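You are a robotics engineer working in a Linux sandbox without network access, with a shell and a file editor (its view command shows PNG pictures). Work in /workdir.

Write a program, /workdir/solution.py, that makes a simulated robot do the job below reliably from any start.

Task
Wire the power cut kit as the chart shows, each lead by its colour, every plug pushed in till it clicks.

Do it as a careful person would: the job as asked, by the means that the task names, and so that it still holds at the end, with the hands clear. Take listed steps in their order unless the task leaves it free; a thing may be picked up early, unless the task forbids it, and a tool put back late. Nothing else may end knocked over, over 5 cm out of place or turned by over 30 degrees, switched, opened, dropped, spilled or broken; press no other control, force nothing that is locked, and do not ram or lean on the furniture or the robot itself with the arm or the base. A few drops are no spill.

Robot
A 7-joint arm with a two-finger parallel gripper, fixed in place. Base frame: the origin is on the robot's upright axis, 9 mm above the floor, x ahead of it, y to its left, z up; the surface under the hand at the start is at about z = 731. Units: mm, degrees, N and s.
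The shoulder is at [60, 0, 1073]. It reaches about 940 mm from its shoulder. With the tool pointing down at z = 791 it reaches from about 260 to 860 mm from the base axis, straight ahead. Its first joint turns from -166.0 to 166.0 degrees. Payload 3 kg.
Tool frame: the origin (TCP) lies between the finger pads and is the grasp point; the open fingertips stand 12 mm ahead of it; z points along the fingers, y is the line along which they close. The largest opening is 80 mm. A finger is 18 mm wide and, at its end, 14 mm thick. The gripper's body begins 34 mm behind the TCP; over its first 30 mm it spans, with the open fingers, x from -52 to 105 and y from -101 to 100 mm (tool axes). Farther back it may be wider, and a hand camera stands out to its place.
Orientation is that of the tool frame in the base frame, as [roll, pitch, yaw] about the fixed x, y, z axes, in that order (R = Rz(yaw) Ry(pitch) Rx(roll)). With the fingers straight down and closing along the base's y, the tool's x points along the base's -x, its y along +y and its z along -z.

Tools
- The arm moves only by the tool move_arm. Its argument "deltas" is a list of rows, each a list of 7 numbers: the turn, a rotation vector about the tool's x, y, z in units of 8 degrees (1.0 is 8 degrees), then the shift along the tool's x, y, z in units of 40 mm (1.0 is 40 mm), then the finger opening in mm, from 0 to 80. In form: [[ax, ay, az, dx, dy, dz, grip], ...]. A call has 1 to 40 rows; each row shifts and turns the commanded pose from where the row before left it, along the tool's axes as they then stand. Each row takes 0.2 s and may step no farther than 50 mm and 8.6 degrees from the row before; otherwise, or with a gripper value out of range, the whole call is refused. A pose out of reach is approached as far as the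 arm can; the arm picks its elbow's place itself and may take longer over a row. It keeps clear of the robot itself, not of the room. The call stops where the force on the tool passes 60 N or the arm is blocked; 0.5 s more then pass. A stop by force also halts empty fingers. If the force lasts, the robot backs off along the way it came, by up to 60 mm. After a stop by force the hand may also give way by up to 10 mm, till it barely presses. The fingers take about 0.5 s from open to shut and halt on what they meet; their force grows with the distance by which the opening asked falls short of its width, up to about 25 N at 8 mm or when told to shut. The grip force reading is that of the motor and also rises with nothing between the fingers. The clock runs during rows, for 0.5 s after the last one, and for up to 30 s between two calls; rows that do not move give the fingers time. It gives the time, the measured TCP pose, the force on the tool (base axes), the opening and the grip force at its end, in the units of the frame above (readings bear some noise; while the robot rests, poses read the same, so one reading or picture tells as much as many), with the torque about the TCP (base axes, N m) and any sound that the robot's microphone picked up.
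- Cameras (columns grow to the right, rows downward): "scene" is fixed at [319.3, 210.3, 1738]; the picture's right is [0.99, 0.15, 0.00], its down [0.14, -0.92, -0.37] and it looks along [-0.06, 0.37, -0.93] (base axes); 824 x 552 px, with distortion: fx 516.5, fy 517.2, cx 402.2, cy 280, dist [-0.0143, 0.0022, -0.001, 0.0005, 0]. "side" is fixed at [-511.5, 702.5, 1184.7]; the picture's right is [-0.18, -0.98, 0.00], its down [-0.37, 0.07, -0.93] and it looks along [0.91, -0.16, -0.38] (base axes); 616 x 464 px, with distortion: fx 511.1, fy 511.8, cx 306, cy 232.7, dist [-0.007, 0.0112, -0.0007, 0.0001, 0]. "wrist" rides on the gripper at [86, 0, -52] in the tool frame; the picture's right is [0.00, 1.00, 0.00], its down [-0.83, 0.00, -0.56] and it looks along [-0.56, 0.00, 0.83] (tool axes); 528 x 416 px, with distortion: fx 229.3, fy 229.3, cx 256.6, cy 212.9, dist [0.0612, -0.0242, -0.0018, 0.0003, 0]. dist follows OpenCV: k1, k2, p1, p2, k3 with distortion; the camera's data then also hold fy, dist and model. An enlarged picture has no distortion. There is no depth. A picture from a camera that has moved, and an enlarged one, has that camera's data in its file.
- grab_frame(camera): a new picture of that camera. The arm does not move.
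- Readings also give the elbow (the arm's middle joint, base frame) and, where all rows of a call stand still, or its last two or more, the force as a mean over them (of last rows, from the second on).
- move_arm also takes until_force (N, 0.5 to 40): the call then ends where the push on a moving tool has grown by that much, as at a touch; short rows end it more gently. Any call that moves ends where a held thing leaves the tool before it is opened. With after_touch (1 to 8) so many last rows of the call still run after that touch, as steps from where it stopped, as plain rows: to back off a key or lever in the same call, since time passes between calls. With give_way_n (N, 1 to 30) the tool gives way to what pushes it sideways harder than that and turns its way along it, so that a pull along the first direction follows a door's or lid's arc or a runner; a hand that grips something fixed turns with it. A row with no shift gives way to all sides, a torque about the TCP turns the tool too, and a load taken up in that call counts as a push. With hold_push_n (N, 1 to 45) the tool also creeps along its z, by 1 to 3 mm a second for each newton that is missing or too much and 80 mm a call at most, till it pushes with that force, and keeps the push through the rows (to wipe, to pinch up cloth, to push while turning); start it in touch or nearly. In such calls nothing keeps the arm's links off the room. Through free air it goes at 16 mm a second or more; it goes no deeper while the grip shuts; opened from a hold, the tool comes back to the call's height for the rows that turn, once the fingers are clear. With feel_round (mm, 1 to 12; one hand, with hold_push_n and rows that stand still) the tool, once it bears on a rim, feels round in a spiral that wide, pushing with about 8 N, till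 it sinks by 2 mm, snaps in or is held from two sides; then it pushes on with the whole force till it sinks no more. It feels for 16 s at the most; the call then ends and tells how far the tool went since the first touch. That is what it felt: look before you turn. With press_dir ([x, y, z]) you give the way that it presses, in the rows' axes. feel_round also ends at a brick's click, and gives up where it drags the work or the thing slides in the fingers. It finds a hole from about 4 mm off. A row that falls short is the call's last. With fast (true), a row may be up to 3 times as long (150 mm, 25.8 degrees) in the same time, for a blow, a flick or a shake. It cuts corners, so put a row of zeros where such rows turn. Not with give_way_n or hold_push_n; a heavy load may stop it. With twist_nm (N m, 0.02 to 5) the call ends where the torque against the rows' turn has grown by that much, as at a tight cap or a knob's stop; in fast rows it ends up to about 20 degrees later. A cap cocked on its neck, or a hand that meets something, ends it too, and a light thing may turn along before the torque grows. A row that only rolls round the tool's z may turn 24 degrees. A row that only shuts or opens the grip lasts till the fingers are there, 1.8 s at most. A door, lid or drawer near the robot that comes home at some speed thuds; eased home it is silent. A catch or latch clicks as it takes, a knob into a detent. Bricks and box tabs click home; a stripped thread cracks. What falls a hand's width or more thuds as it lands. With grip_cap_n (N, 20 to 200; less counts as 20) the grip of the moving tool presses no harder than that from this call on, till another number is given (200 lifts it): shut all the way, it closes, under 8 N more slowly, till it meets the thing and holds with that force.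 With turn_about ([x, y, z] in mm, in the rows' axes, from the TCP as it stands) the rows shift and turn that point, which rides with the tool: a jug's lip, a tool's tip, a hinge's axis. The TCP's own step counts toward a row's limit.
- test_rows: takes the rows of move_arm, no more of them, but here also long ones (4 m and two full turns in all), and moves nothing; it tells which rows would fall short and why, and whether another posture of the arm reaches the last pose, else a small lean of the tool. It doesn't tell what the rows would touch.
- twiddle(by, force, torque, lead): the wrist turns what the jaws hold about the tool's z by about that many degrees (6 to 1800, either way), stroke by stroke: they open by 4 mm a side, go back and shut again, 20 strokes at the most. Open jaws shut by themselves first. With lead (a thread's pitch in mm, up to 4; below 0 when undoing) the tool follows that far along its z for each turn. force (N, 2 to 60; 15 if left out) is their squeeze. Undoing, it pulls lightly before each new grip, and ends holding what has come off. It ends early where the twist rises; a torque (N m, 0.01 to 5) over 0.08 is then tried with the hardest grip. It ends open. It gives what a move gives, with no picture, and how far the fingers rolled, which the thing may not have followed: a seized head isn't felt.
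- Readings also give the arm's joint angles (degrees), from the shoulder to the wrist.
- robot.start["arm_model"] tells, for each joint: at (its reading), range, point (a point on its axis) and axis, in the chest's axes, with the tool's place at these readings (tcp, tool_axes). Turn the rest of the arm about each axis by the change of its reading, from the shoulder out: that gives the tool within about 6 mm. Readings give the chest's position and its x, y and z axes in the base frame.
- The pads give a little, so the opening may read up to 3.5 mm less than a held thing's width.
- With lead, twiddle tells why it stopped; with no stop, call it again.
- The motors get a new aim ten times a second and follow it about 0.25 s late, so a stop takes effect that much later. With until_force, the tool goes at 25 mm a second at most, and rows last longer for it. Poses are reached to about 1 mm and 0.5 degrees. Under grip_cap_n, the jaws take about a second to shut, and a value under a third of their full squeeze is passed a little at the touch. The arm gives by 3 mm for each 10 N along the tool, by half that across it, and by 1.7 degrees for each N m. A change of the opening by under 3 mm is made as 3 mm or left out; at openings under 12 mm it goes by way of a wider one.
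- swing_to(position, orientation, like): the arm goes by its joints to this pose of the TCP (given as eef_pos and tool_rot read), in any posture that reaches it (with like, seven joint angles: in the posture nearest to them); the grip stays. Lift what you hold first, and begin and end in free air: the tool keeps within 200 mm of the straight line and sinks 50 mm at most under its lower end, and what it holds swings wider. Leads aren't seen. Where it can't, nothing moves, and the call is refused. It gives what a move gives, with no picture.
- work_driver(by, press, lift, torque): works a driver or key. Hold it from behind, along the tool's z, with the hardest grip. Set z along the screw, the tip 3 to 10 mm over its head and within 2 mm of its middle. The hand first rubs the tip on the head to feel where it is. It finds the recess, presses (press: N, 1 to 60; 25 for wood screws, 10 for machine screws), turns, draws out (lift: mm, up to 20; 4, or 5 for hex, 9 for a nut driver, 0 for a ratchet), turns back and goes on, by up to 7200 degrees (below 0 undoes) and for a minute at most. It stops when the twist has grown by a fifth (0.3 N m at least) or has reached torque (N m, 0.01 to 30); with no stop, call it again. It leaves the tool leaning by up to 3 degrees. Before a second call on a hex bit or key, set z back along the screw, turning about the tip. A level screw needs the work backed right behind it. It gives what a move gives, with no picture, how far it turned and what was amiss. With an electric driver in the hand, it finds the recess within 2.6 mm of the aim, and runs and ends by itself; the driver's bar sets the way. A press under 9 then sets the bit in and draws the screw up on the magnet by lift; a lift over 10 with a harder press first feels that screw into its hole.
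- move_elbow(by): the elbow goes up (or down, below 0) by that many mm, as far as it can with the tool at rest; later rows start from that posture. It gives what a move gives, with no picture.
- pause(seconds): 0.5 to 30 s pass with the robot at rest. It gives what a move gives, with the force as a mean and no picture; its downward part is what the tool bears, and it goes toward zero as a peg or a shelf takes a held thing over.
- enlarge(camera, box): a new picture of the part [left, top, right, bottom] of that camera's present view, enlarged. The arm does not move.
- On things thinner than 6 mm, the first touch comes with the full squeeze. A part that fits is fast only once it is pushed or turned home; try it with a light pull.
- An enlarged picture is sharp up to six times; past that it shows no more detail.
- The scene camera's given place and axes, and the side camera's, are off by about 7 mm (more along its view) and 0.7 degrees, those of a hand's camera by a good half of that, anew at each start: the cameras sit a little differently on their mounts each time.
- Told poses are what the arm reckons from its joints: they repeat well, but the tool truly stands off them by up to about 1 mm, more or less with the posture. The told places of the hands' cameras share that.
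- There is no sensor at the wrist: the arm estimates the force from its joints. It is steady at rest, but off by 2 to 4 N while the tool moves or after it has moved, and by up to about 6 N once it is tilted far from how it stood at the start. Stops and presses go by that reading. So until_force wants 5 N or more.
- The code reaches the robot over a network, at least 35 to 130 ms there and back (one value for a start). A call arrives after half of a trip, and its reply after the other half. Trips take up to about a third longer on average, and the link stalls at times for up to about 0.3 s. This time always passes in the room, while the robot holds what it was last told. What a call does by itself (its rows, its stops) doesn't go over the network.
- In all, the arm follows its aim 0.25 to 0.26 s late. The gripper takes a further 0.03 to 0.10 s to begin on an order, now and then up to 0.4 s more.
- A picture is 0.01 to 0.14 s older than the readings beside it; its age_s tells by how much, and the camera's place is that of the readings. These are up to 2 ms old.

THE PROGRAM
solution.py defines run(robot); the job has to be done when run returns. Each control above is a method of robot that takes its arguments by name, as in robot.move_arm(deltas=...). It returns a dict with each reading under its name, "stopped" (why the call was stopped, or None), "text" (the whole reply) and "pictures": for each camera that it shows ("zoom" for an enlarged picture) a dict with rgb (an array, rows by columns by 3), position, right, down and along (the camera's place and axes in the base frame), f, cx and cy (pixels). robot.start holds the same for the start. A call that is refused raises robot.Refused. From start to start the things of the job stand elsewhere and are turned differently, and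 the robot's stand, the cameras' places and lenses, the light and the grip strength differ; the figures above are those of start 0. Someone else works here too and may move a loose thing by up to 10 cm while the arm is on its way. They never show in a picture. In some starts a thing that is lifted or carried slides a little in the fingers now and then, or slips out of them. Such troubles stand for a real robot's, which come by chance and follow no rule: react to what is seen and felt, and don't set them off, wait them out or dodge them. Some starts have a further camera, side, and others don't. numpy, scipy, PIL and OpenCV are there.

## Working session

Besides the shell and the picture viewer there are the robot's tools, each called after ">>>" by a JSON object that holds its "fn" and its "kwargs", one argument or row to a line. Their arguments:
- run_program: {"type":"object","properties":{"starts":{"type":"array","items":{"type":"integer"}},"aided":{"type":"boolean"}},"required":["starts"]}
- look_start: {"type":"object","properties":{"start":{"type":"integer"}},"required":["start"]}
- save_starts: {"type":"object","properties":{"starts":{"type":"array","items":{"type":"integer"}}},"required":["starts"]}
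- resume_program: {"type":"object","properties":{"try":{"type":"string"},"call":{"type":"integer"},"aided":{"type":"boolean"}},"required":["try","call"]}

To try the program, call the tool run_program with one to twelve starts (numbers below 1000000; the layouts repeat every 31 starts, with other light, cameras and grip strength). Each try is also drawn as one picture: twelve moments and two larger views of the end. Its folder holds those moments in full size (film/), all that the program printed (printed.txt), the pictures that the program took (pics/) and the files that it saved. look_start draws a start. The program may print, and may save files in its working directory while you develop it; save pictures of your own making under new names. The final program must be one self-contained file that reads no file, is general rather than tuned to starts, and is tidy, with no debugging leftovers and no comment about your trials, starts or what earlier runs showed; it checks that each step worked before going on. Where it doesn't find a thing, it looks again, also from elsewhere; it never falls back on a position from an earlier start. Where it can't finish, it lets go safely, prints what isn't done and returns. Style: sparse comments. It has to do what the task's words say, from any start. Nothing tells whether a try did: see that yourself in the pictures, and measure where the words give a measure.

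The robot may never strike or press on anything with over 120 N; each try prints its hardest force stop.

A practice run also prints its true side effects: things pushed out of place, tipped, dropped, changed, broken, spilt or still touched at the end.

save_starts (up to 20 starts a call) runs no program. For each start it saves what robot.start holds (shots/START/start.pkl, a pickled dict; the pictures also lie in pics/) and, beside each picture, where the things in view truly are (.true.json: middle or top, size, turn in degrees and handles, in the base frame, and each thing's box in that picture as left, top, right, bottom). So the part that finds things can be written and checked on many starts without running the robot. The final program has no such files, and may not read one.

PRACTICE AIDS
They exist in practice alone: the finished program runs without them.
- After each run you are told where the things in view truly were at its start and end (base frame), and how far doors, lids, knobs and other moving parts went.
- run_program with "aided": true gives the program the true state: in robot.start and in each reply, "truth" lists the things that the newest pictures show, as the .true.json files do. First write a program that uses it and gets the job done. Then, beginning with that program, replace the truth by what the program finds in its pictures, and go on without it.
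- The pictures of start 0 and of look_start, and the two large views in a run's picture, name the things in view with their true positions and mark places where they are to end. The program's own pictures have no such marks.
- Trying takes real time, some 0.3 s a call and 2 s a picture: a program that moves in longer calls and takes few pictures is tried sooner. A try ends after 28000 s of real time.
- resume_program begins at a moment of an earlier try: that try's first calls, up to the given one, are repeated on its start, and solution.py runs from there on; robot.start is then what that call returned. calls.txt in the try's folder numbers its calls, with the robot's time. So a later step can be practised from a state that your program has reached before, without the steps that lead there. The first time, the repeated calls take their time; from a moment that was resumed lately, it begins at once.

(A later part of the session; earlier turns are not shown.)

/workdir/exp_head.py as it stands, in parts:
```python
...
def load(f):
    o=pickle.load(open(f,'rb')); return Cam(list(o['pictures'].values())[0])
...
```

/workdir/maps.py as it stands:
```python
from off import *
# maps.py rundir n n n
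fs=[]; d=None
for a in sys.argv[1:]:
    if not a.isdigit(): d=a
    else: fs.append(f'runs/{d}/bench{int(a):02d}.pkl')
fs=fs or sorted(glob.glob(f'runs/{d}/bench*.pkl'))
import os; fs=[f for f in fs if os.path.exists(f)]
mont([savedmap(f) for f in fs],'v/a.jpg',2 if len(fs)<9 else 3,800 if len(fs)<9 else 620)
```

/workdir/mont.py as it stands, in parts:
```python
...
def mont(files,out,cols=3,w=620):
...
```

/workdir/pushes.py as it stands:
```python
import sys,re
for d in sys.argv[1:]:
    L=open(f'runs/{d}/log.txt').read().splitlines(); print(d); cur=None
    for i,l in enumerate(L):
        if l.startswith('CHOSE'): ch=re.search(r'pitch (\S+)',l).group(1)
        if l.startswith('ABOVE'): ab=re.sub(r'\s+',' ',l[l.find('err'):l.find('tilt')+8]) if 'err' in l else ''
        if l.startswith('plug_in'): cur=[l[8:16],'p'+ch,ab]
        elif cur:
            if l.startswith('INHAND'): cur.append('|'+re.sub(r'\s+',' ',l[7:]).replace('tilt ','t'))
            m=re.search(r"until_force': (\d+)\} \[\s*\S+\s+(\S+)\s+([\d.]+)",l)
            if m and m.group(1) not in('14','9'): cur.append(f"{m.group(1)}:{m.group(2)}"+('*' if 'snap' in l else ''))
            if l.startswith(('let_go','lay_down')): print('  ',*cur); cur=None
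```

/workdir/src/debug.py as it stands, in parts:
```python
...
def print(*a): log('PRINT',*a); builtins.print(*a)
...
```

View /workdir/start0/pics/000_scene.png

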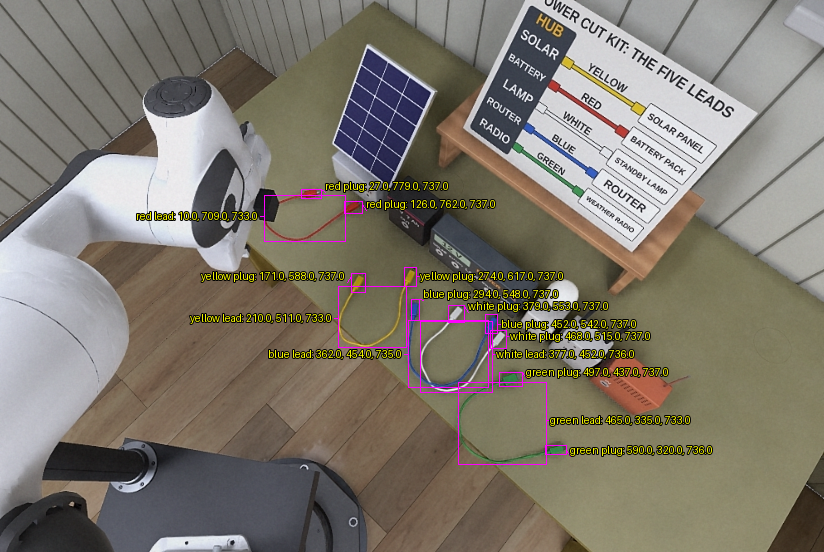

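```bash
cd /workdir && python3 maps.py 012_start0 1 012_start9 1 013_start1 1 013_start3 1 013_start13 1 013_start19 1 013_start22 1 013_start29 1 && for s in 1 3 13 19 22 29; do echo == $s; grep -E "CHOSE|PRINT" runs/013_start$s/log.txt | sed -E 's/yaw [-0-9]+ pitch/p/; s/roll.*\|//; s/ +/ /g; s/grip \[[^]]*\]//' | cut -c1-110; done
```

```text
== 1
CHOSE hub lamp white [ 61.6 -107.6 5.8] p 0  yaw -32 tilt 29 o 25 cost 0 
CHOSE standby lamp white [ 158.9 -126.3 5.8] p 0  yaw -31 tilt 29 o 25 cost 0 
CHOSE hub solar yellow [ -82.9 -139.6 5.8] p 0  yaw 41 tilt 29 o 25 cost 0 
CHOSE solar panel yellow [-193.5 -105.6 5.8] p 0  yaw 24 tilt 29 o 25 cost 0 
CHOSE router blue [ 74.4 -61.4 5.8] p 0  yaw 22 tilt 29 o 25 cost 0 
PRINT the plug did not go into the router socket
CHOSE hub battery red [-322. -165.8 5.8] p 0  yaw 13 tilt 29 o 25 cost 0 
CHOSE battery pack red [-291.5 -114.8 5.8] p 0  yaw 70 tilt 29 o 18 cost 30 
CHOSE router blue [ 87. -88.1 5.8] p 0  yaw 5 tilt 29 o 25 cost 0 
PRINT the plug did not go into the router socket
CHOSE hub router blue [ 37.8 -63.5 5.8] p 0  yaw -19 tilt 29 o 21 cost 8 
PRINT the plug did not go into the hub router socket
CHOSE hub radio green [346.7 -55.7 5.8] p 0  yaw -4 tilt 29 o 28 cost 0 
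CHOSE hub router blue [ -10.4 -148.9 5.8] p 0  yaw 2 tilt 29 o 25 cost 0 
CHOSE router blue [ 79.3 -91.6 5.8] p 0  yaw 18 tilt 0 o 13 cost 45 CORD REST [198.6 -95. 14. ] -5
CHOSE router blue [200. -65.3 5.8] p 0  yaw -8 tilt 0 o 26 cost 0 REST [200. -66. 17.] -0
CHOSE router blue [199.3 -66. 5.8] p 0  yaw -8 tilt 29 o 25 cost 0 
PRINT the plug did not go into the router socket
CHOSE weather radio green [334.3 -31.1 5.8] p 0  yaw -15 tilt 15 o 25 cost 48 CORD REST [ 297.9 -128.5 14. ] 0
PRINT the green lead is not between the fingers
CHOSE router blue [198.4 -63.5 5.8] p 0  yaw -13 tilt 0 o 26 cost 0 REST [198.4 -66. 17. ] 0
CHOSE router blue [197.9 -66.1 5.8] p 0  yaw -10 tilt 15 o 13 cost 27 CORD REST [197.5 -97.6 14. ] -4
CHOSE router blue [198.3 -64.9 5.8] p 0  yaw -6 tilt 29 o 25 cost 0 
PRINT the plug did not go into the router socket
CHOSE weather radio green [334.3 -26.2 5.8] p 0  yaw -12 tilt 15 o 25 cost 48 CORD REST [ 298.9 -129. 14. ] 1
CHOSE weather radio green [ 323.3 -111.6 7.7] p -10  yaw -57 tilt 24 o 25 cost 50 
PRINT the plug did not go into the weather radio socket
PRINT Not plugged in: ['router', 'weather radio']
== 3
CHOSE solar panel yellow [-116.3 -60.9 5.8] p 0  yaw -27 tilt 29 o 25 cost 0 
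CHOSE hub lamp white [110.1 -62.7 5.8] p 0  yaw 10 tilt 29 o 25 cost 0 
CHOSE standby lamp white [204.5 -43.6 5.8] p 0  yaw -17 tilt 29 o 30 cost 31 
CHOSE weather radio green [ 283.3 -114.4 5.8] p 0  yaw -31 tilt 29 o 25 cost 0 
CHOSE hub solar yellow [ -28.6 -116.4 5.8] p 0  yaw -69 tilt 29 o 25 cost 0 
CHOSE hub battery red [-310. -132.7 5.8] p 0  yaw -20 tilt 29 o 25 cost 0 
CHOSE router blue [ 41.1 -49.1 5.8] p 0  yaw -3 tilt 29 o 25 cost 0 
CHOSE battery pack red [-255.5 -111.2 5.8] p 0  yaw 58 tilt 29 o 25 cost 1 
CHOSE hub radio green [181.8 -14.3 5.8] p 0  yaw 54 tilt 0 o 13 cost 96 CORD REST [ 309.8 -159.5 14. ] 118
CHOSE hub radio green [ 214.1 -108.9 5.8] p 0  yaw 6 tilt 29 o 28 cost 0 
CHOSE hub router blue [-90.2 -88.3 13.9] p 4  yaw 139 tilt 0 o 25 cost 147 CORD REST [ 116.5 -187.7 14. ] 40
PRINT the lead caught on something or slipped out
PRINT no loose plug can be taken
PRINT Not plugged in: ['hub router']
== 13
CHOSE hub solar yellow [-125.3 -85. 5.8] p 0  yaw -19 tilt 29 o 25 cost 0 
CHOSE solar panel yellow [-228.1 -110.5 5.8] p 0  yaw 42 tilt 29 o 25 cost 0 
CHOSE weather radio green [300.1 -76.9 5.8] p 0  yaw 10 tilt 29 o 25 cost 0 
CHOSE hub radio green [182. -49.8 5.8] p 0  yaw 6 tilt 29 o 28 cost 0 
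CHOSE router blue [ 46.8 -68.4 5.8] p 0  yaw 31 tilt 29 o 25 cost 0 
CHOSE hub router blue [-19.8 -49.9 5.8] p 0  yaw 28 tilt 29 o 26 cost 9 
CHOSE standby lamp white [ 93.5 -194.7 5.8] p 0  yaw -40 tilt 29 o 25 cost 0 
CHOSE hub battery red [-387.9 -121.4 5.8] p 0  yaw -9 tilt 29 o 25 cost 0 
PRINT the plug did not go into the hub battery socket
CHOSE hub lamp white [ 79.2 -103.1 5.8] p 0  yaw -36 tilt 0 o 13 cost 28 CORD REST [ -1.7 -126.7 14. ] 18
CHOSE hub lamp white [-15.7 -89.8 5.8] p 0  yaw 32 tilt 29 o 25 cost 0 
CHOSE hub battery red [-326.7 -104.7 9.2] p -2  yaw 5 tilt 28 o 25 cost 11 
PRINT the plug did not go into the hub battery socket
CHOSE hub battery red [-194.5 -65.4 5.8] p 0  yaw 7 tilt 0 o 26 cost 0 REST [-182.5 -66. 17. ] 0
CHOSE hub battery red [-182.3 -67.1 5.8] p 0  yaw 3 tilt 0 o 13 cost 22 CORD REST [-181.5 -94.9 14. ] 2
CHOSE hub battery red [-182.3 -67.6 5.8] p 0  yaw 4 tilt 29 o 25 cost 0 
CHOSE battery pack red [-257.9 -63.7 5.8] p 0  yaw 71 tilt 0 o 13 cost 92 CORD REST [-131.6 -179. 14. ] 26
CHOSE battery pack red [-211.6 -83.7 5.8] p 0  yaw 24 tilt 29 o 22 cost 68 
PRINT Not plugged in: []
== 19
CHOSE hub radio green [290.9 -87.1 5.8] p 0  yaw 52 tilt 29 o 28 cost 0 
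CHOSE weather radio green [299.4 -48.9 5.8] p 0  yaw -25 tilt 29 o 30 cost 18 
CHOSE hub router blue [-43.3 -84. 5.8] p 0  yaw -16 tilt 29 o 25 cost 0 
CHOSE hub battery red [-220. -82.4 5.8] p 0  yaw -26 tilt 29 o 25 cost 0 
CHOSE battery pack red [-255.6 -81.5 5.8] p 0  yaw 48 tilt 29 o 25 cost 0 
CHOSE router blue [ 99.2 -142.7 5.8] p 0  yaw -46 tilt 29 o 25 cost 0 
CHOSE solar panel yellow [ 54.2 -52.6 7.3] p -11  yaw 71 tilt 0 o 19 cost 109 CORD REST [ -1.6 -185.5 14. ] 16
PRINT the lead caught on something or slipped out
CHOSE hub lamp white [144.2 -89.3 5.8] p 0  yaw 15 tilt 0 o 13 cost 48 CORD REST [ -2.5 -167.6 14. ] 2
CHOSE hub lamp white [ -0.4 -102.5 5.8] p 0  yaw -3 tilt 29 o 25 cost 0 
CHOSE solar panel yellow [ 49. -56.6 8. ] p -11  yaw 30 tilt 0 o 13 cost 70 CORD REST [-104.7 -171.8 14. ] -0
PRINT the lead caught on something or slipped out
CHOSE standby lamp white [162.9 -77.7 8.9] p -4  yaw -15 tilt 27 o 25 cost 22 
CHOSE solar panel yellow [ 56.2 -76.4 8.6] p -5  yaw 139 tilt 15 o 13 cost 129 CORD REST [-107. -160.2 14. ] 1
PRINT the lead caught on something or slipped out
CHOSE solar panel yellow [ 43.6 -76. 10.6] p -8  yaw -45 tilt 0 o 13 cost 76 CORD REST [-114.3 -129.9 14. ] -1
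PRINT the lead caught on something or slipped out
CHOSE solar panel yellow [ 47.5 -85.9 11.1] p 5  yaw -57 tilt 0 o 13 cost 57 CORD REST [-100.3 -126.9 14. ] -1
PRINT the lead caught on something or slipped out
CHOSE hub solar yellow [ 36. -24.7 5.8] p 0  yaw 45 tilt 15 o 13 cost 70 CORD REST [ 213.7 -144.8 14. ] 21
PRINT no loose plug can be taken
PRINT Not plugged in: ['solar panel', 'hub solar']
== 22
CHOSE standby lamp white [ 152.5 -118.9 5.8] p 0  yaw -14 tilt 29 o 25 cost 0 
PRINT the plug did not go into the standby lamp socket
CHOSE standby lamp white [ 153. -101.4 5.8] p 0  yaw 0 tilt 29 o 25 cost 0 
CHOSE weather radio green [ 283. -110.5 5.8] p 0  yaw 32 tilt 29 o 25 cost 0 
CHOSE hub radio green [ 189.5 -161.2 5.8] p 0  yaw 52 tilt 29 o 28 cost 0 
PRINT the plug did not go into the hub radio socket
CHOSE hub radio green [ 102.1 -103.9 5.8] p 0  yaw 38 tilt 29 o 28 cost 0 
CHOSE hub solar yellow [ -41.8 -102. 5.8] p 0  yaw -11 tilt 29 o 21 cost 8 
PRINT the plug did not go into the hub solar socket
CHOSE solar panel yellow [-207.3 -139.2 5.8] p 0  yaw 17 tilt 29 o 25 cost 0 
CHOSE hub lamp white [ 45.7 -59.4 5.8] p 0  yaw 44 tilt 0 o 13 cost 75 CORD REST [ 41.1 -178.3 14. ] 46
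CHOSE hub lamp white [ 2.7 -113.1 5.8] p 0  yaw 39 tilt 29 o 25 cost 0 
PRINT the plug did not go into the hub lamp socket
CHOSE hub lamp white [ -0.9 -113.3 5.8] p 0  yaw 33 tilt 29 o 25 cost 0 
CHOSE router blue [ 68.2 -65.6 5.8] p 0  yaw -33 tilt 29 o 30 cost 20 
CHOSE hub router blue [-52.1 -49.2 5.8] p 0  yaw 26 tilt 29 o 30 cost 18 
CHOSE hub solar yellow [-24.4 -79.8 5.8] p 0  yaw -50 tilt 29 o 25 cost 0 
CHOSE hub battery red [-266.3 -23.7 5.8] p 0  yaw -29 tilt 0 o 13 cost 52 CORD REST [-324. -154.6 14. ] -38
CHOSE hub battery red [-306.2 -86.8 5.8] p 0  yaw 3 tilt 29 o 25 cost 0 
PRINT no loose plug can be taken
PRINT Not plugged in: ['battery pack']
== 29
CHOSE weather radio green [293.6 -38.7 5.8] p 0  yaw 1 tilt 29 o 25 cost 0 
CHOSE solar panel yellow [-105.8 -147.6 5.8] p 0  yaw -6 tilt 29 o 25 cost 0 
CHOSE hub lamp white [ 142.5 -150.1 5.8] p 0  yaw 19 tilt 29 o 25 cost 0 
CHOSE standby lamp white [221.1 -63.5 5.8] p 0  yaw -36 tilt 29 o 25 cost 0 
CHOSE hub radio green [ 147.6 -112. 5.8] p 0  yaw 21 tilt 15 o 19 cost 34 CORD REST [ 194.8 -119.7 14. ] -2
CHOSE hub radio green [193. -85.1 5.8] p 0  yaw 15 tilt 29 o 25 cost 0 
CHOSE router blue [ 62.6 -75.6 5.8] p 0  yaw 17 tilt 29 o 18 cost 23 
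CHOSE hub solar yellow [ 251.6 -254.1 5.8] p 0  yaw -81 tilt 29 o 25 cost 0 
PRINT the yellow plug has moved
CHOSE hub solar yellow [ -14.3 -111.8 5.8] p 0  yaw -34 tilt 15 o 25 cost 76 CORD REST [-109.3 -136.2 14. ] -5
CHOSE hub solar yellow [ 208.4 -269.3 5.8] p 0  yaw -77 tilt 29 o 25 cost 2 
PRINT the yellow lead is not between the fingers
CHOSE hub router blue [ -45.6 -100.8 5.8] p 0  yaw 58 tilt 29 o 28 cost 44 
CHOSE hub battery red [-229.9 -135.6 5.8] p 0  yaw -30 tilt 29 o 26 cost 40 
CHOSE battery pack red [-275.9 -105.5 5.8] p 0  yaw 62 tilt 15 o 13 cost 38 CORD REST [-228.6 -136.8 14. ] -2
CHOSE hub solar yellow [-102.1 -95.1 5.8] p 0  yaw -18 tilt 12 o 31 cost 15 REST [-102.1 -92.4 18.2] 0
CHOSE battery pack red [-228.4 -108.1 5.8] p 0  yaw 38 tilt 29 o 25 cost 0 
CHOSE hub solar yellow [-102.9 -81.9 5.8] p 0  yaw -30 tilt 29 o 25 cost 0 
PRINT Not plugged in: []
```

View /workdir/v/a.jpg

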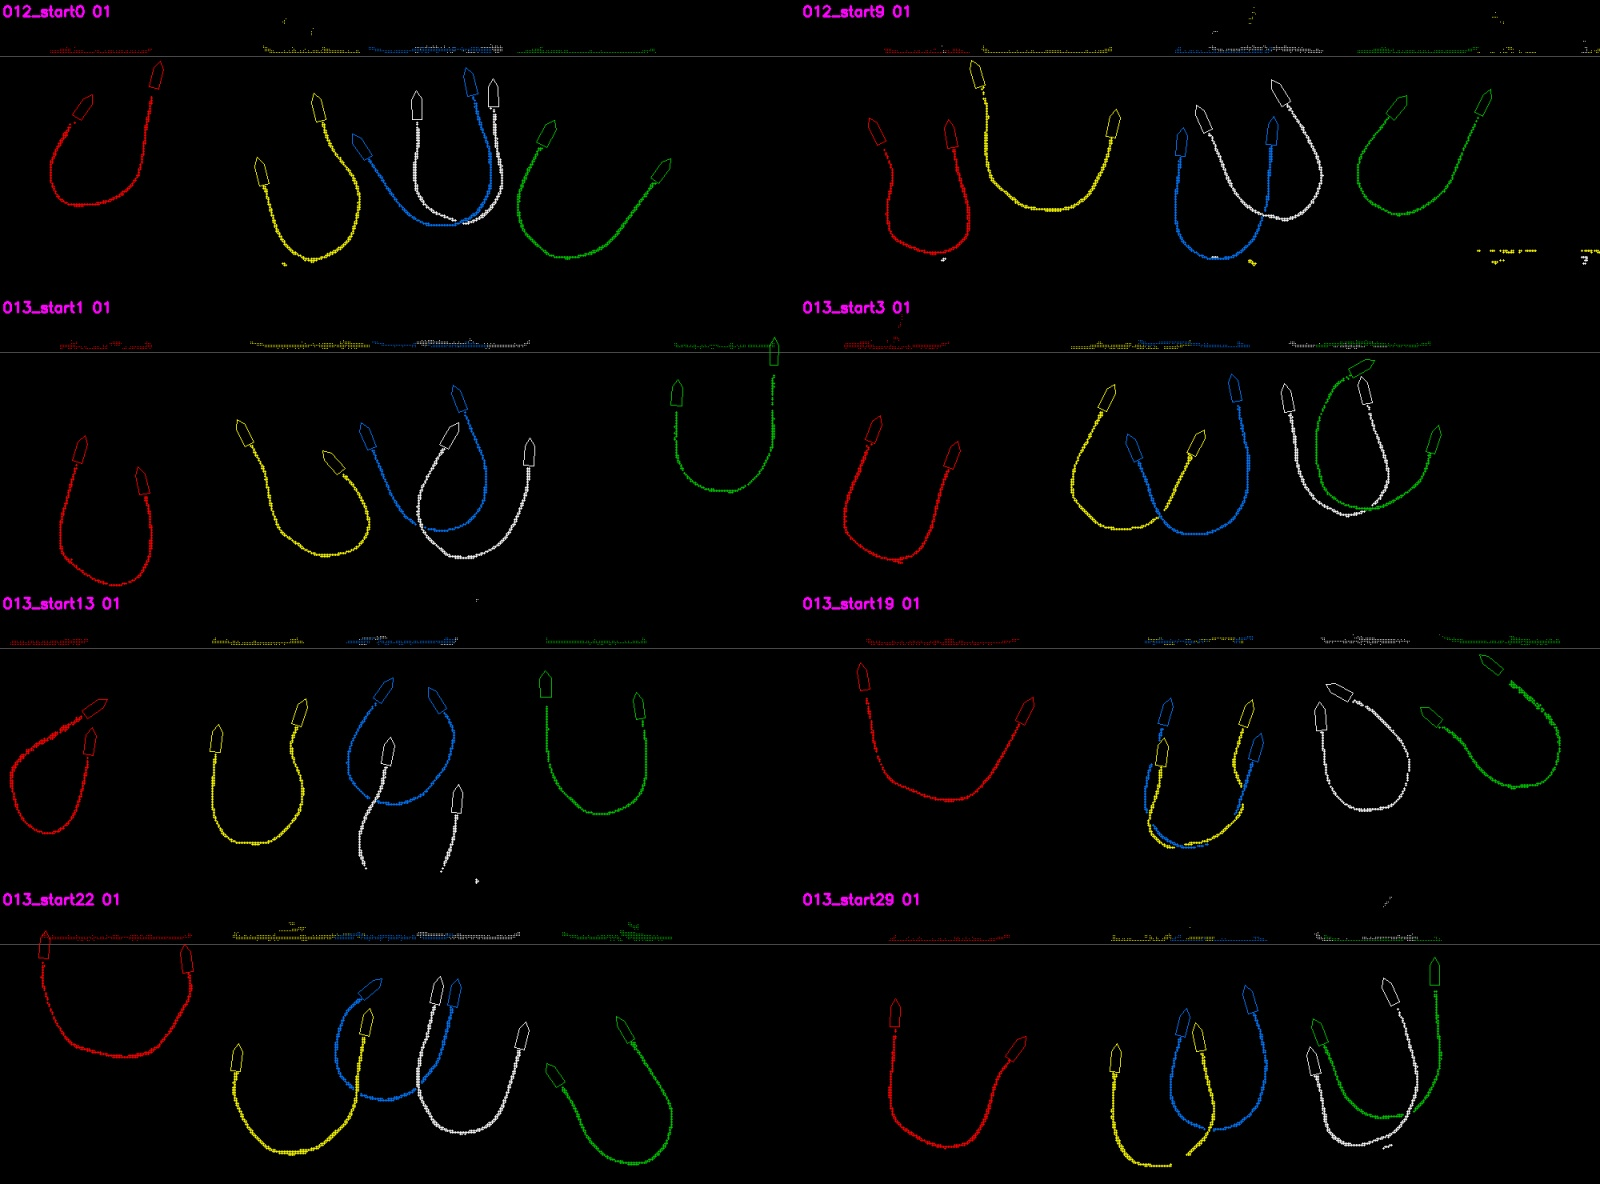

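```bash
cd /workdir && python3 pushes.py 013_start1 013_start22 | cut -c1-230; grep -n -A22 "plug_in hub lamp" runs/013_start1/log.txt | cut -c1-260 | head -30
```

```text
013_start1
   hub lamp p0 err [1.6 0.3 0.3] tilt 90  |[-0.5 13.4 -9. ] t90 6:-32.4 20:-29.9 32:-25.2*
   standby  p0 err [ 1.5 0.5 -0.5] tilt 89  |[-0.4 12.5 -9.6] t89 6:-30.4 20:-30.3 32:-22.8*
   hub sola p0 err [0.3 0.1 0.5] tilt 90  |[-1. 11.1 -9.3] t90 6:-31.7 20:-31.8 32:-31.2 40:-24.1*
   solar pa p0 err [ 0.9 -0.2 0.6] tilt 90  |[-0.6 11.7 -9.5] t90 6:-30.5 20:-30.7 32:-30.1 40:-22.9*
   router p0 err [-0. 0.1 0.5] tilt 90  |[ 0.1 12. -10.8] t90 6:-31.3 20:-31.4 32:-31.2 40:-30.9 |[ 0.5 12.4 -10.8] t90 6:-30.5 32:-25.1 |[ -0.4 8.4 -10.4] t90 6:-31.8 32:-31.6
   hub batt p0 err [ 1.2 -0.2 0.6] tilt 90  |[-0.7 11.5 -9.4] t90 6:-32.1 20:-30.6 32:-24.*
   battery  p0 err [ 0. -1.8 0.5] tilt 90  |[-1. 13.6 -9.7] t93 6:-33.7 20:-32. 32:-27.4*
   router p0 err [ 1.4 0.2 -0.6] tilt 85  |[-0.8 11.2 -8.2] t85 6:-30.4 20:-30.3 32:-30.2 40:-30. |[-0.5 11.3 -8.5] t85 6:-29.6 32:-25.4 |[ 0.2 11.3 -8.1] t86 6:-30.8 32:-30.6
   hub rout p0 err [ 1. 1. -1.5] tilt 82  |[-0.8 11.1 -8.5] t83 6:-31.3 20:-30.2 32:-25.9 40:-25.8 |[-1.3 11.7 -8.7] t83 6:-31.2 32:-27.3 |[-0.5 10.8 -8.7] t83 6:-32.3 32:-32.1
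   hub radi p0 err [0.6 0.5 0.6] tilt 90  |[-0.6 11.1 -9.6] t90 6:-30.8 20:-29.3 32:-24.*
   hub rout p0 err [0.9 1. 0.6] tilt 90  |[ -0.4 11.1 -10.3] t94 6:-30.4 20:-23.7*
   router p0 err [ 0.2 0.3 -0.5] tilt 85  |[-0.7 11.5 -8.5] t85 6:-30.8 20:-30.8 32:-30.5 40:-30.4 |[-0.7 11.5 -7.8] t86 6:-30.1 32:-26.3 |[-0.9 11.8 -8.9] t86 6:-31.6 32:-31.5
   router p0 err [ 1. 0.6 -0.5] tilt 85  |[-0.4 11.1 -8.6] t85 6:-30.4 20:-30.4 32:-29.5 40:-29.3 |[-0.3 10.7 -8.6] t85 6:-29.8 32:-25. |[-0.3 11. -8.9] t86 6:-30.6 32:-30.3
   weather  p-10 err [ 0.8 1.9 -1.2] tilt 78  |[-0.4 12.6 -5.8] t89 6:-36.1 20:-36. 32:-36. 40:-35.9 |[ 0.2 12.7 -5.8] t88 6:-36.8 32:-36.5 |[ 0. 12.6 -5.8] t88 6:-36.6 32:-35.2
013_start22
   standby  p0 err [-0.1 0.8 1.5] tilt 90  |[ 1.1 11.7 -10.7] t90 6:-30.5 20:-30.6 32:-29.9 40:-28.2 |[ 0.6 11.7 -10.9] t90 6:-30.5 32:-25.1 |[ 0.9 11.8 -11.4] t90 6:-31.4 32:-31.2
   standby  p0 err [0. 0.9 1.4] tilt 90  |[ 0.6 11.5 -11.8] t90 6:-30.9 20:-30.5 32:-30. 40:-29.7 |[ 0.8 11.2 -11.7] t91 6:-30.5 32:-22.2*
   weather  p0 err [0.2 2.2 0.4] tilt 90  |[ 0.3 9.5 -10.9] t90 6:-34.6 20:-30.2 32:-30.2 40:-27.7*
   hub radi p0 err [0.7 0.7 1.5] tilt 90  |[ 0.8 10.9 -11.6] t90 6:-31.2 20:-25.9 32:-25.8 40:-25.2 |[ 0.9 10.7 -10.4] t94 6:-32.3 32:-31.9 |[ 1. 10.9 -10.5] t95 6:-31.3 32:-27.5
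   hub radi p0 err [0.8 2.1 0.4] tilt 84  |[ 0.6 10.2 -10.5] t84 6:-30.9 20:-30.5 32:-23.*
   hub sola p0 err [-0.7 0.9 1.5] tilt 88  |[ 0.8 10.8 -11. ] t89 6:-32.8 20:-32.9 32:-32.2 40:-32. |[ 1.4 10.9 -10.5] t88 6:-32.4 32:-27.8 |[ 0.4 11. -10.2] t89 6:-33.4 32:-33.2
   solar pa p0 err [-0.9 1.1 1.5] tilt 90  |[ 0.6 11.3 -11.5] t90 6:-30.5 20:-29.9 32:-29.7 40:-22.6*
   hub lamp p0 err [0. 0.9 0.5] tilt 87  |[ 0.4 10.5 -10.6] t87 6:-32.2 20:-31.9 32:-31.5 40:-31. |[ 1.5 10.9 -10.8] t87 6:-31.7 32:-25.4 |[ 0.8 10.6 -10.5] t89 6:-32.5 32:-32.5
   hub lamp p0 err [-0.3 0.9 0.4] tilt 87  |[ 1.5 11.1 -9.8] t87 6:-32.6 20:-32.5 32:-32.1 40:-31.6 |[ 0.9 11.8 -10.4] t87 6:-31.9 32:-24.7*
   router p0 err [-0.7 0.6 1.5] tilt 90  |[ 0.1 14. -11.2] t90 6:-33.4 20:-32.4 32:-25.5*
   hub rout p0 err [0.3 0.7 1.5] tilt 90  |[ 0.9 14. -11.5] t90 6:-34.1 20:-34.3 32:-33.9 40:-33.6 |[ 0.6 13.3 -11.4] t90 6:-34.2 32:-26.3*
   hub sola p0 err [-1.5 0.7 1.4] tilt 89  |[ 1.3 10.7 -11.2] t89 6:-32.2 20:-32.3 32:-31.8 40:-24.3*
   hub batt p0 err [-0.4 1. 1.4] tilt 90  |[ 0.9 12.1 -11.4] t90 6:-32.7 20:-32.7 32:-32.2 40:-31.9 |[ 0.9 11.6 -11.3] t90 6:-32.4 32:-24.7*
38:plug_in hub lamp
39-   #49 60s 2 {'until_force': 14} [  55.7 -118.9   68.4] y-31.9 t29.0 F [ 0.4 -0.5  0.7] o 11.0  
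40-   #50 64s 5 {'until_force': 14} [  0.4 -48.8  67.6] y-0.3 t28.9 F [ 0.7 -1.5  0.3] o 11.0  
41-   #51 66s 1 {'until_force': 14} [  0.6 -42.8  47.2] y-0.3 t28.9 F [ 0.6 -0.2 -1.2] o 11.0  
42-INHAND [-0.5 13.4 -9. ] tilt 90
43-   #53 66s 1  [ -0.7 -37.5  46.8] y0.2 t28.9 F [ 0.7 -0.4 -1.3] o 11.0  
44-   #54 67s 1  [  0.3 -37.3  46.6] y0.2 t28.9 F [ 0.8 -0.1  0.2] o 11.0  
45-   #55 68s 1  [  0.3 -37.3  46.7] y0.2 t28.9 F [ 0.7 -0.2  0.3] o 11.0  
46-   #56 70s 13 {'until_force': 6} [  0.2 -32.4  46.1] y0.2 t29.4 F [ 1.3 -1.2 -1.1] o 11.0 STOP 
47-   #57 73s 17 {'until_force': 20} [ -0.2 -29.9  46.4] y0.1 t28.9 F [ 1.  -0.5 -1. ] o 11.0 STOP 
48-   #58 77s 19 {'until_force': 32} [  0.  -25.2  46.7] y0.3 t28.6 F [ 0.2 -4.3  0.7] o 11.0 STOP heard: snap
49-PUSH [  0.  -24.6  46.8] True
50-let_go
51-   #59 78s 1  [ -0.  -25.1  46.8] y0.3 t28.6 F [-0.3 -1.1  0.9] o 19.0  
52-   #60 79s 2  [  0.1 -43.9  84.3] y-0.2 t29.1 F [ 0.2 -1.  -0.7] o 19.0  
53-survey
54-   #61 82s 10  [ 429.2 -118.9  171.1] y-0.5 t-9.3 F [ 0.2  1.9 -0.6] o 80.0  
55-   #63 84s 4  [ 322.9 -215.2  163.1] y0.1 t7.8 F [0.7 0.2 0.2] o 80.0  
56-   #65 87s 4  [ 215.6 -115.   168.4] y0.0 t-10.0 F [ 0.   2.  -1.7] o 80.0  
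57-   #67 88s 4  [ 107.  -215.8  162.6] y-0.0 t8.1 F [ 1.9  0.8 -1.1] o 80.0  
58-   #69 90s 4  [  -0.7 -115.5  166.4] y-0.0 t-10.4 F [0.8 0.7 0.7] o 80.0  
59-   #71 91s 4  [-106.5 -216.   164.9] y0.0 t8.5 F [ 0.4 -0.5 -0.1] o 80.0  
60-   #73 93s 4  [-214.  -115.5  170.3] y-0.1 t-9.6 F [ 1.3  1.7 -0.8] o 80.0  
```

```bash
cd /workdir && cat mont.py && ls runs/013_start1/pics | head -5; ls runs/013_start1/pics | wc -l; python3 - <<'E'
import glob,json,cv2,numpy as np
from mont import mont
fs=[]
for f in sorted(glob.glob('runs/013_start1/pics/*zoom*.png')):
    j=json.load(open(f[:-4]+'.json'))
    if j['f']>880: fs.append(f)
print(len(fs))
mont([cv2.imread(fs[i]) for i in (0,2,4,9,12,15,7,23,25) if i<len(fs)],'v/a.jpg',3,528)
E
```

```text
import sys,cv2,numpy as np
def mont(files,out,cols=3,w=620):
    ims=[]
    for f in files:
        im=cv2.imread(f) if isinstance(f,str) else f
        h=int(im.shape[0]*w/im.shape[1]); im=cv2.resize(im,(w,h),interpolation=cv2.INTER_AREA)
        if isinstance(f,str): cv2.putText(im,'/'.join(f.split('/')[-3:]),(3,14),0,0.45,(0,255,255),1)
        ims.append(im)
    H=max(i.shape[0] for i in ims)
    ims=[np.pad(i,((0,H-i.shape[0]),(0,0),(0,0))) for i in ims]
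    while len(ims)%cols: ims.append(ims[0]*0)
    cv2.imwrite(out,np.vstack([np.hstack(ims[i:i+cols]) for i in range(0,len(ims),cols)]))
if __name__=='__main__':
    mont(sys.argv[4:],sys.argv[1],int(sys.argv[2]),int(sys.argv[3]))
000_scene.json
000_scene.png
000_side.json
000_side.png
000_wrist.json
376
26
```

View /workdir/v/a.jpg

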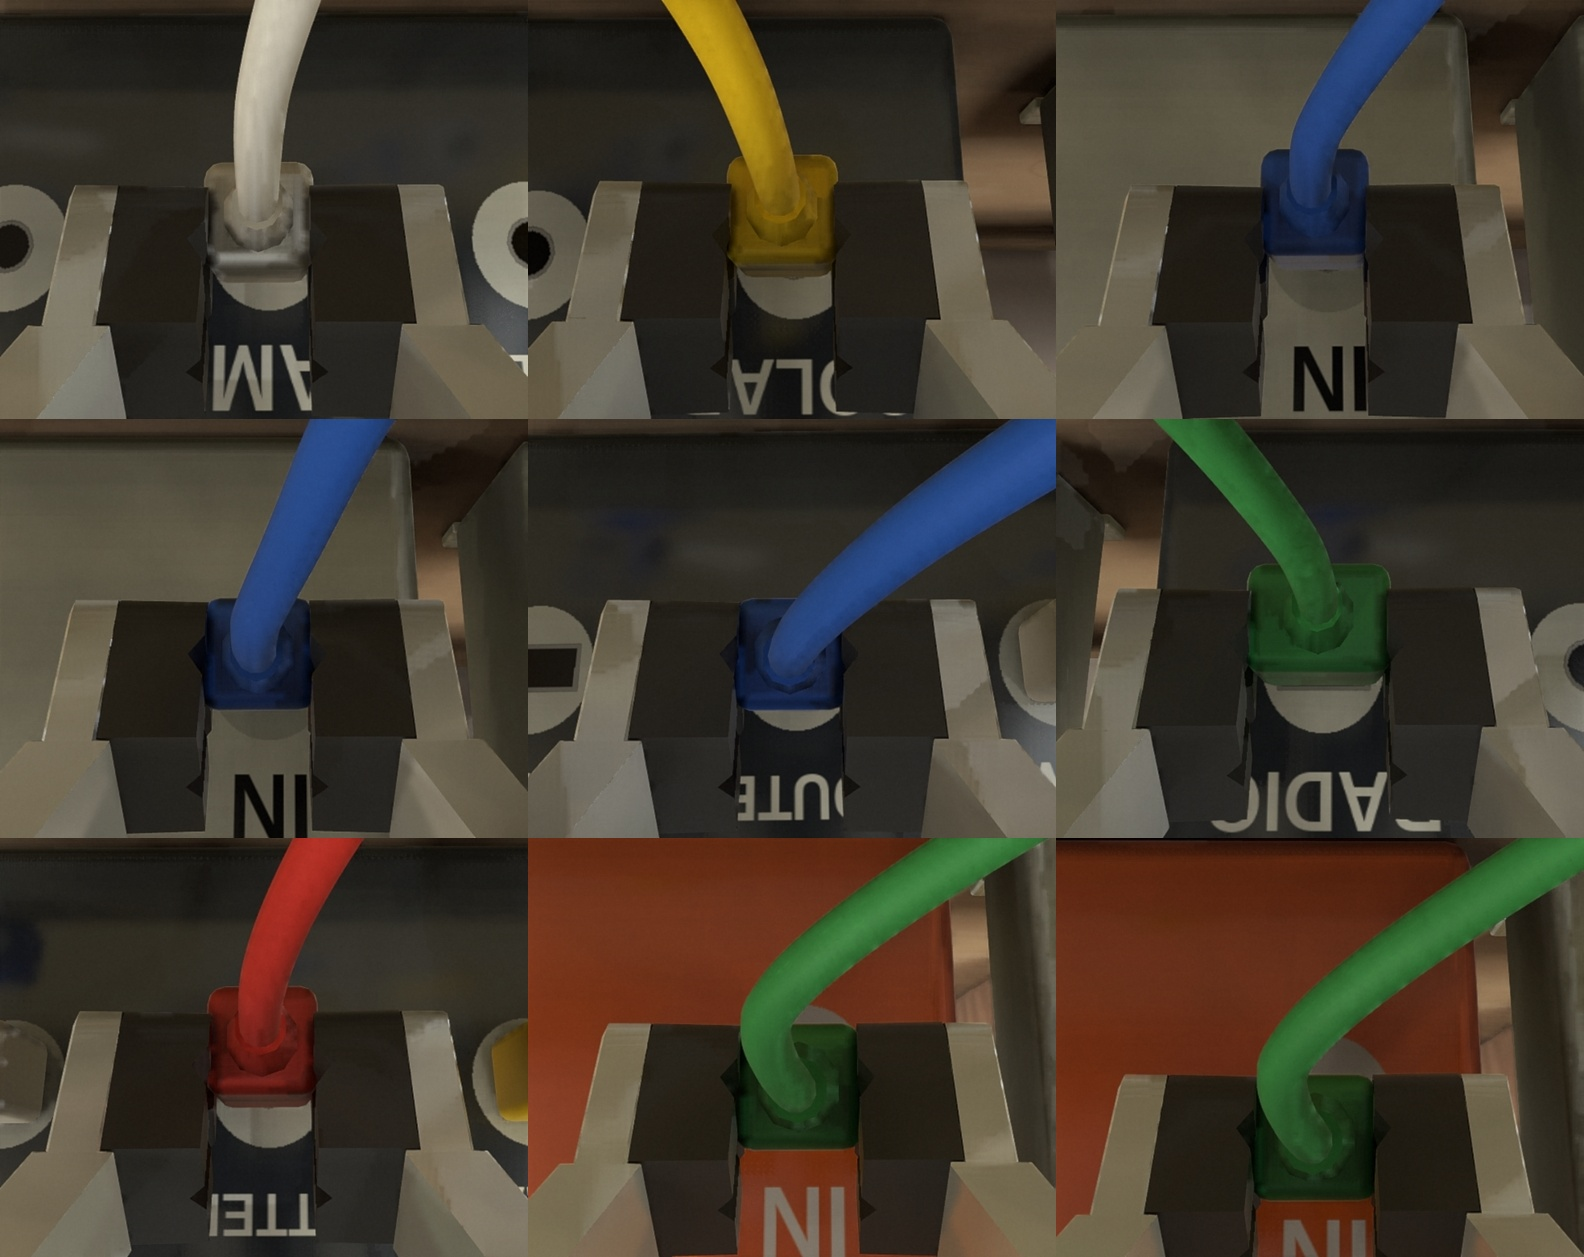

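```bash
cd /workdir && for s in 1 3 13 19 22 29; do echo == $s; grep -A5 "^touch_table" runs/013_start$s/log.txt | grep "force': 6" | cut -c1-130; grep ABOVE runs/013_start$s/log.txt | grep "tilt 90" | sed -E 's/.*err \[ *\S+ +\S+ +([-0-9.]+) *\].*/\1/' | tr '\n' ' '; grep -A3 "^sockets" runs/013_start$s/log.txt | sed -n 3p | cut -c1-100;  grep INHAND runs/013_start$s/log.txt | grep "tilt 90" | sed -E 's/.*\[ *\S+ +\S+ +([-0-9.]+) *\].*/\1/' | tr '\n' ' '; echo; done; python3 pushes.py 013_start3 013_start19 013_start29 013_start13| cut -c1-200 | sed -E 's/err \[[^]]*\]//'
```

```text
== 1
   #41 47s 21 {'until_force': 6} [  0.7 -70.8  16.2] y-0.2 t20.1 F [ 0.4 -1.8  0.6] o 13.8 STOP 
0.3 0.5 0.6 0.5 0.6 0.5 0.6 0.6 -0.5 -0.4  [  39.4   39.1   39.    39.1   39.    39.    38.9   38.7   38.4   43.4]] mount [ 1.9 -1.9 -3.9 -0. 
-9. -9.3 -9.5 -10.8 -10.8 -10.4 -9.4 -9.6 
== 3
   #41 48s 21 {'until_force': 6} [ -9.  -60.8  15.6] y-0.1 t19.8 F [ 1.1 -0.2  2.5] o 13.5 STOP 
0.8 0.7 0.8 -0.2 0.7 0.8 0.7 0.7 0.8 0.7  [  39.5   39.1   39.1   39.1   39.    39.    38.7   38.6   38.3   43.7]] mount [ 1.4  3.3  0.2 -0.1
-10.9 -9.6 -10. -10.2 -9.8 -9.6 -11.8 -10.4 -10.3 
== 13
   #41 43s 21 {'until_force': 6} [110.5 -60.3  15.6] y0.2 t20.0 F [-0.2 -1.8  1.1] o 14.1 STOP 
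0.6 0.5 0.6 0.5 0.5 0.5 0.5 0.6 0.5 0.5  [  38.7   38.9   38.9   39.1   39.1   39.    38.9   38.8   38.7   39.2]] mount [ 1.5  1.2 -0.  -0.1
-10.4 -10.3 -9.8 -10.5 -10.2 -10.7 -9.1 -11.2 
== 19
   #41 44s 21 {'until_force': 6} [ 11.7 -60.9  15.5] y0.2 t20.0 F [-1.3  0.3  1.1] o 13.8 STOP 
0.7 -0.4 0.6 0.6 0.7 0.5 3.9 0.7  [  39.    39.    39.1   39.    39.    39.    39.    39.    38.9   44.1]] mount [ 0.4  0.8 -2.8 -0.5
-10.7 -10.1 -10. -10. -10.2 
== 22
   #61 63s 21 {'until_force': 6} [-120.4  -62.    16.9] y-0.3 t20.1 F [ 0.4 -0.3  1.4] o 14.0 STOP 
1.5 1.4 0.4 1.5 1.5 1.5 1.5 1.5 1.4  [  39.    38.8   38.8   39.1   39.    38.9   39.2   39.1   39.1   44.4]] mount [ 1.   3.5  0.7  0.2
-10.7 -10.9 -11.4 -11.8 -10.9 -11.6 -11.5 -11.2 -11.5 -11.4 -11.4 -11.3 
== 29
   #41 42s 21 {'until_force': 6} [-39.6 -50.7  13.9] y0.0 t19.8 F [0.3 0.1 1.4] o 14.2 STOP 
1. 1.1 1.1 1. 1. 1. 1. 1. 1. 1.1  [  39.4   39.3   39.3   39.    39.    38.9   38.9   38.8   38.7   37.4]] mount [ 5.9  2.7 -6.7 -0. 
-11. -12. -10.2 -10.6 -11.6 -10.1 
013_start3
   solar pa p0  tilt 90  |[ 0.3 11. -10.9] t90 6:-30.5 20:-28.4 32:-23.1*
   hub lamp p0  tilt 90  |[-0.4 12. -9.6] t90 6:-33.3 20:-33.2 32:-25.4*
   standby  p0  tilt 90  |[ -0.4 11.5 -10. ] t90 6:-32.1 20:-23.9*
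   weather  p0  tilt 90  |[ 0.5 9.1 -10.2] t90 6:-37. 20:-34.5 32:-29.9*
   hub sola p0  tilt 90  |[-0.2 13.3 -9.8] t90 6:-34.2 20:-27.1*
   hub batt p0  tilt 90  |[ 0. 11. -9.6] t90 6:-33. 20:-24.6*
   router p0  tilt 90  |[ -0.6 12.3 -11.8] t90 6:-33.9 20:-33.2 32:-25.1*
   battery  p0  tilt 90  |[ -0.5 12.2 -10.4] t90 6:-34.3 20:-30.9 32:-26.1*
   hub radi p0  tilt 90  |[ 0.2 11.4 -10.3] t90 6:-31.4 20:-25.4*
013_start19
   hub radi p0  tilt 90  |[ -0.2 12.1 -10.7] t90 6:-29.7 20:-25.4*
   weather  p0  tilt 90  |[ -0.2 11.8 -10.1] t90 6:-36. 20:-31.4*
   hub rout p0  tilt 90  |[ -0.2 11.9 -10. ] t90 6:-28.4 20:-25.1*
   hub batt p0  tilt 90  |[ 0. 12. -10.] t90 6:-33. 20:-25.7*
   battery  p0  tilt 90  |[ -0.5 11.3 -10.2] t90 6:-28.5 20:-25.5*
   router p0  tilt 86  |[-0.1 10.8 -9.6] t86 6:-30. 20:-23.2*
   hub lamp p0  tilt 85  |[-0.1 11.7 -9.2] t85 6:-28.8 20:-25.7*
   standby  p-4  tilt 90  |[ -0.5 13.5 -13.1] t94 6:-34. 20:-32.3 32:-29.4 40:-20.6*
013_start29
   weather  p0  tilt 90  |[ 0.1 8.3 -11. ] t90 6:-30.2 20:-29.1 32:-23.*
   solar pa p0  tilt 90  |[ 0.3 10.6 -12. ] t90 6:-29.7 20:-26.2*
   hub lamp p0  tilt 90  |[ 0.6 10.9 -10.2] t90 6:-30.8 20:-26.2*
   standby  p0  tilt 88  |[ 0.6 13.1 -10.3] t89 6:-35.5 20:-27.5*
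   hub radi p0  tilt 90  |[ 1. 12.7 -10.6] t90 6:-36.2 20:-28.3*
   router p0  tilt 90  |[ 1.1 12.6 -10.9] t93 6:-35.3 20:-28.3*
   hub rout p0  tilt 90  |[ 1. 12. -11.6] t90 6:-30.1 20:-27.2*
   hub batt p0  tilt 90  |[ 0.1 11.4 -10.1] t90 6:-32. 20:-27.1*
   battery  p0  tilt 86  |[ 0.5 11.4 -9.6] t86 6:-32.1 20:-26.8*
   hub sola p0  tilt 87  |[ -0.2 12.3 -10.8] t88 6:-35.3 20:-27.7*
013_start13
   hub sola p0  tilt 90  |[ 0.3 14.1 -10.4] t90 6:-34.3 20:-31. 32:-25.6*
   solar pa p0  tilt 90  |[ -0.2 13.2 -10.3] t90 6:-30.6 20:-30.3 32:-22.4*
   weather  p0  tilt 90  |[ 0.6 10.9 -9.8] t90 6:-30.8 20:-28.7 32:-24.1*
   hub radi p0  tilt 90  |[ 0.6 11.7 -10.5] t90 6:-31.9 20:-30.4 32:-23.6*
   router p0  tilt 89  |[ -0. 12.5 -10.2] t90 6:-32.1 20:-31.1 32:-27.9 40:-23.*
   hub rout p0  tilt 90  |[ 0.7 14.2 -8.6] t89 6:-33.7 20:-33.1 32:-25.6*
   standby  p0  tilt 90  |[ -0.1 12.3 -10.7] t90 6:-30.5 20:-29.8 32:-22.5*
   hub batt p0  tilt 90  |[ -0.7 11.8 -10.1] t94 6:-31.4 20:-29. 32:-27.8 40:-25.2 |[ -0. 11.4 -10.4] t94 6:-32. 32:-27.5 |[ 0.3 10.8 -11.2] t92 6:-31.4 32:-30.9
   hub lamp p0  tilt 90  |[-0.4 12.5 -9.1] t90 6:-31.6 20:-29. 32:-23.8*
   hub batt p-2  tilt 95  |[-0.1 12.7 -8. ] t97 6:-33. 20:-29.9 32:-29.1 40:-28.6 |[-0.1 11.7 -7.2] t97 6:-32.6 32:-32.7 |[ 0.2 12.3 -7.7] t98 6:-32. 32:-29.2
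   hub batt p0  tilt 87  |[-0. 12.5 -8.5] t87 6:-32.6 20:-31.7 32:-28.2 40:-24.*
   battery  p0  tilt 90  |[ 0.1 11.9 -11.2] t90 6:-30.8 20:-31.1 32:-30.4 40:-23.2*
```

```bash
cd /workdir && sed -n '/return job/,$p' v/exp.py; ls v | head -60; head -5 runs/014_start1/calls.txt; grep -n "BENCH\|plug_in" runs/013_start1/log.txt | head -12; sed -n 30,38p runs/013_start1/log.txt | cut -c1-120
```

```text
    return job
def run(robot):
    job=restore(robot); arm=job.arm; arm.grip=0; ax=hand(0,29)
    for dx,dz in [(0,-3),(0,-2),(0,-1.3),(0,4),(0,3),(0,2.3),(0,1.6),(-2.5,.4),(-1.7,.4),(1.7,.4),(0,-.6),(0,.4)]:
        arm.settle(np.array([dx,-36,46.7+dz]),ax); arm.shift(3*Y); out=[]
        for i in range(9 if (dx,dz)!=(0,.4) else 14):
            arm.shift(1.2*Y); p=arm.pose[0]; F=arm.force
            out.append('%.1f/%.1f:%.0f,%.0f,%.0f'%(p[1],p[2]-46.7 if not dx else p[0],*F)+('*' if arm.heard('snap') else ''))
            if F[1]<-28 or (p[1]>-28.5 and (dx,dz)!=(0,.4)): break
        print(dx,dz,*out)
        arm.shift((-39-arm.aim[0][1])*Y,step=5)
a.jpg
b.jpg
c.jpg
cal_0.pkl
cal_1.pkl
cal_13.pkl
cal_14.pkl
cal_17.pkl
cal_19.pkl
cal_22.pkl
cal_29.pkl
cal_3.pkl
cal_4.pkl
cal_6.pkl
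cal_9.pkl
e1.py
exp.py
m.jpg
s0.png
s1.png
s2.png
s3.png
s4.png
s5.png
s6.png
s7.png
s8.png
1 3.2 s move_arm
2 3.2 s grab_frame
3 5.1 s move_arm
4 5.2 s grab_frame
5 6.6 s move_arm
21:BENCH 1 9 views 10 loose 0 seated
38:plug_in hub lamp
63:BENCH 2 9 views 9 loose 1 seated
72:plug_in standby lamp
96:BENCH 3 9 views 8 loose 2 seated
105:plug_in hub solar
130:BENCH 4 9 views 7 loose 3 seated
139:plug_in solar panel
164:BENCH 5 9 views 6 loose 4 seated
173:plug_in router
222:BENCH 6 9 views 6 loose 4 seated
231:plug_in hub battery
choose
CHOSE hub lamp white [  61.6 -107.6    5.8] yaw -32 pitch 0 roll -8 w 12.3 mis 0.57 | grip [  55.3 -117.8   15.4] yaw -3
take
   #44 52s 5  [  55.5 -117.    85.7] y-31.5 t29.0 F [0.4 0.1 0.3] o 24.8  
ABOVE shift [ 0.8 -0.2 -0.1] err [1.6 0.3 0.3] tilt 90 [12.0, 11.0, 42.0] [11.]
   #46 55s 2 {'until_force': 9} [  55.9 -117.6   23. ] y-31.4 t29.0 F [-0.4 -1.2  0.8] o 24.8  
   #47 56s 4 {'until_force': 9} [  56.  -118.9   15.7] y-31.9 t29.0 F [ 0.   0.8 -0.5] o 24.8  
   #48 57s 1  [  56.1 -118.8   15.8] y-31.9 t29.0 F [ 0.1  1.1 -0.5] o 11.0  
plug_in hub lamp
```

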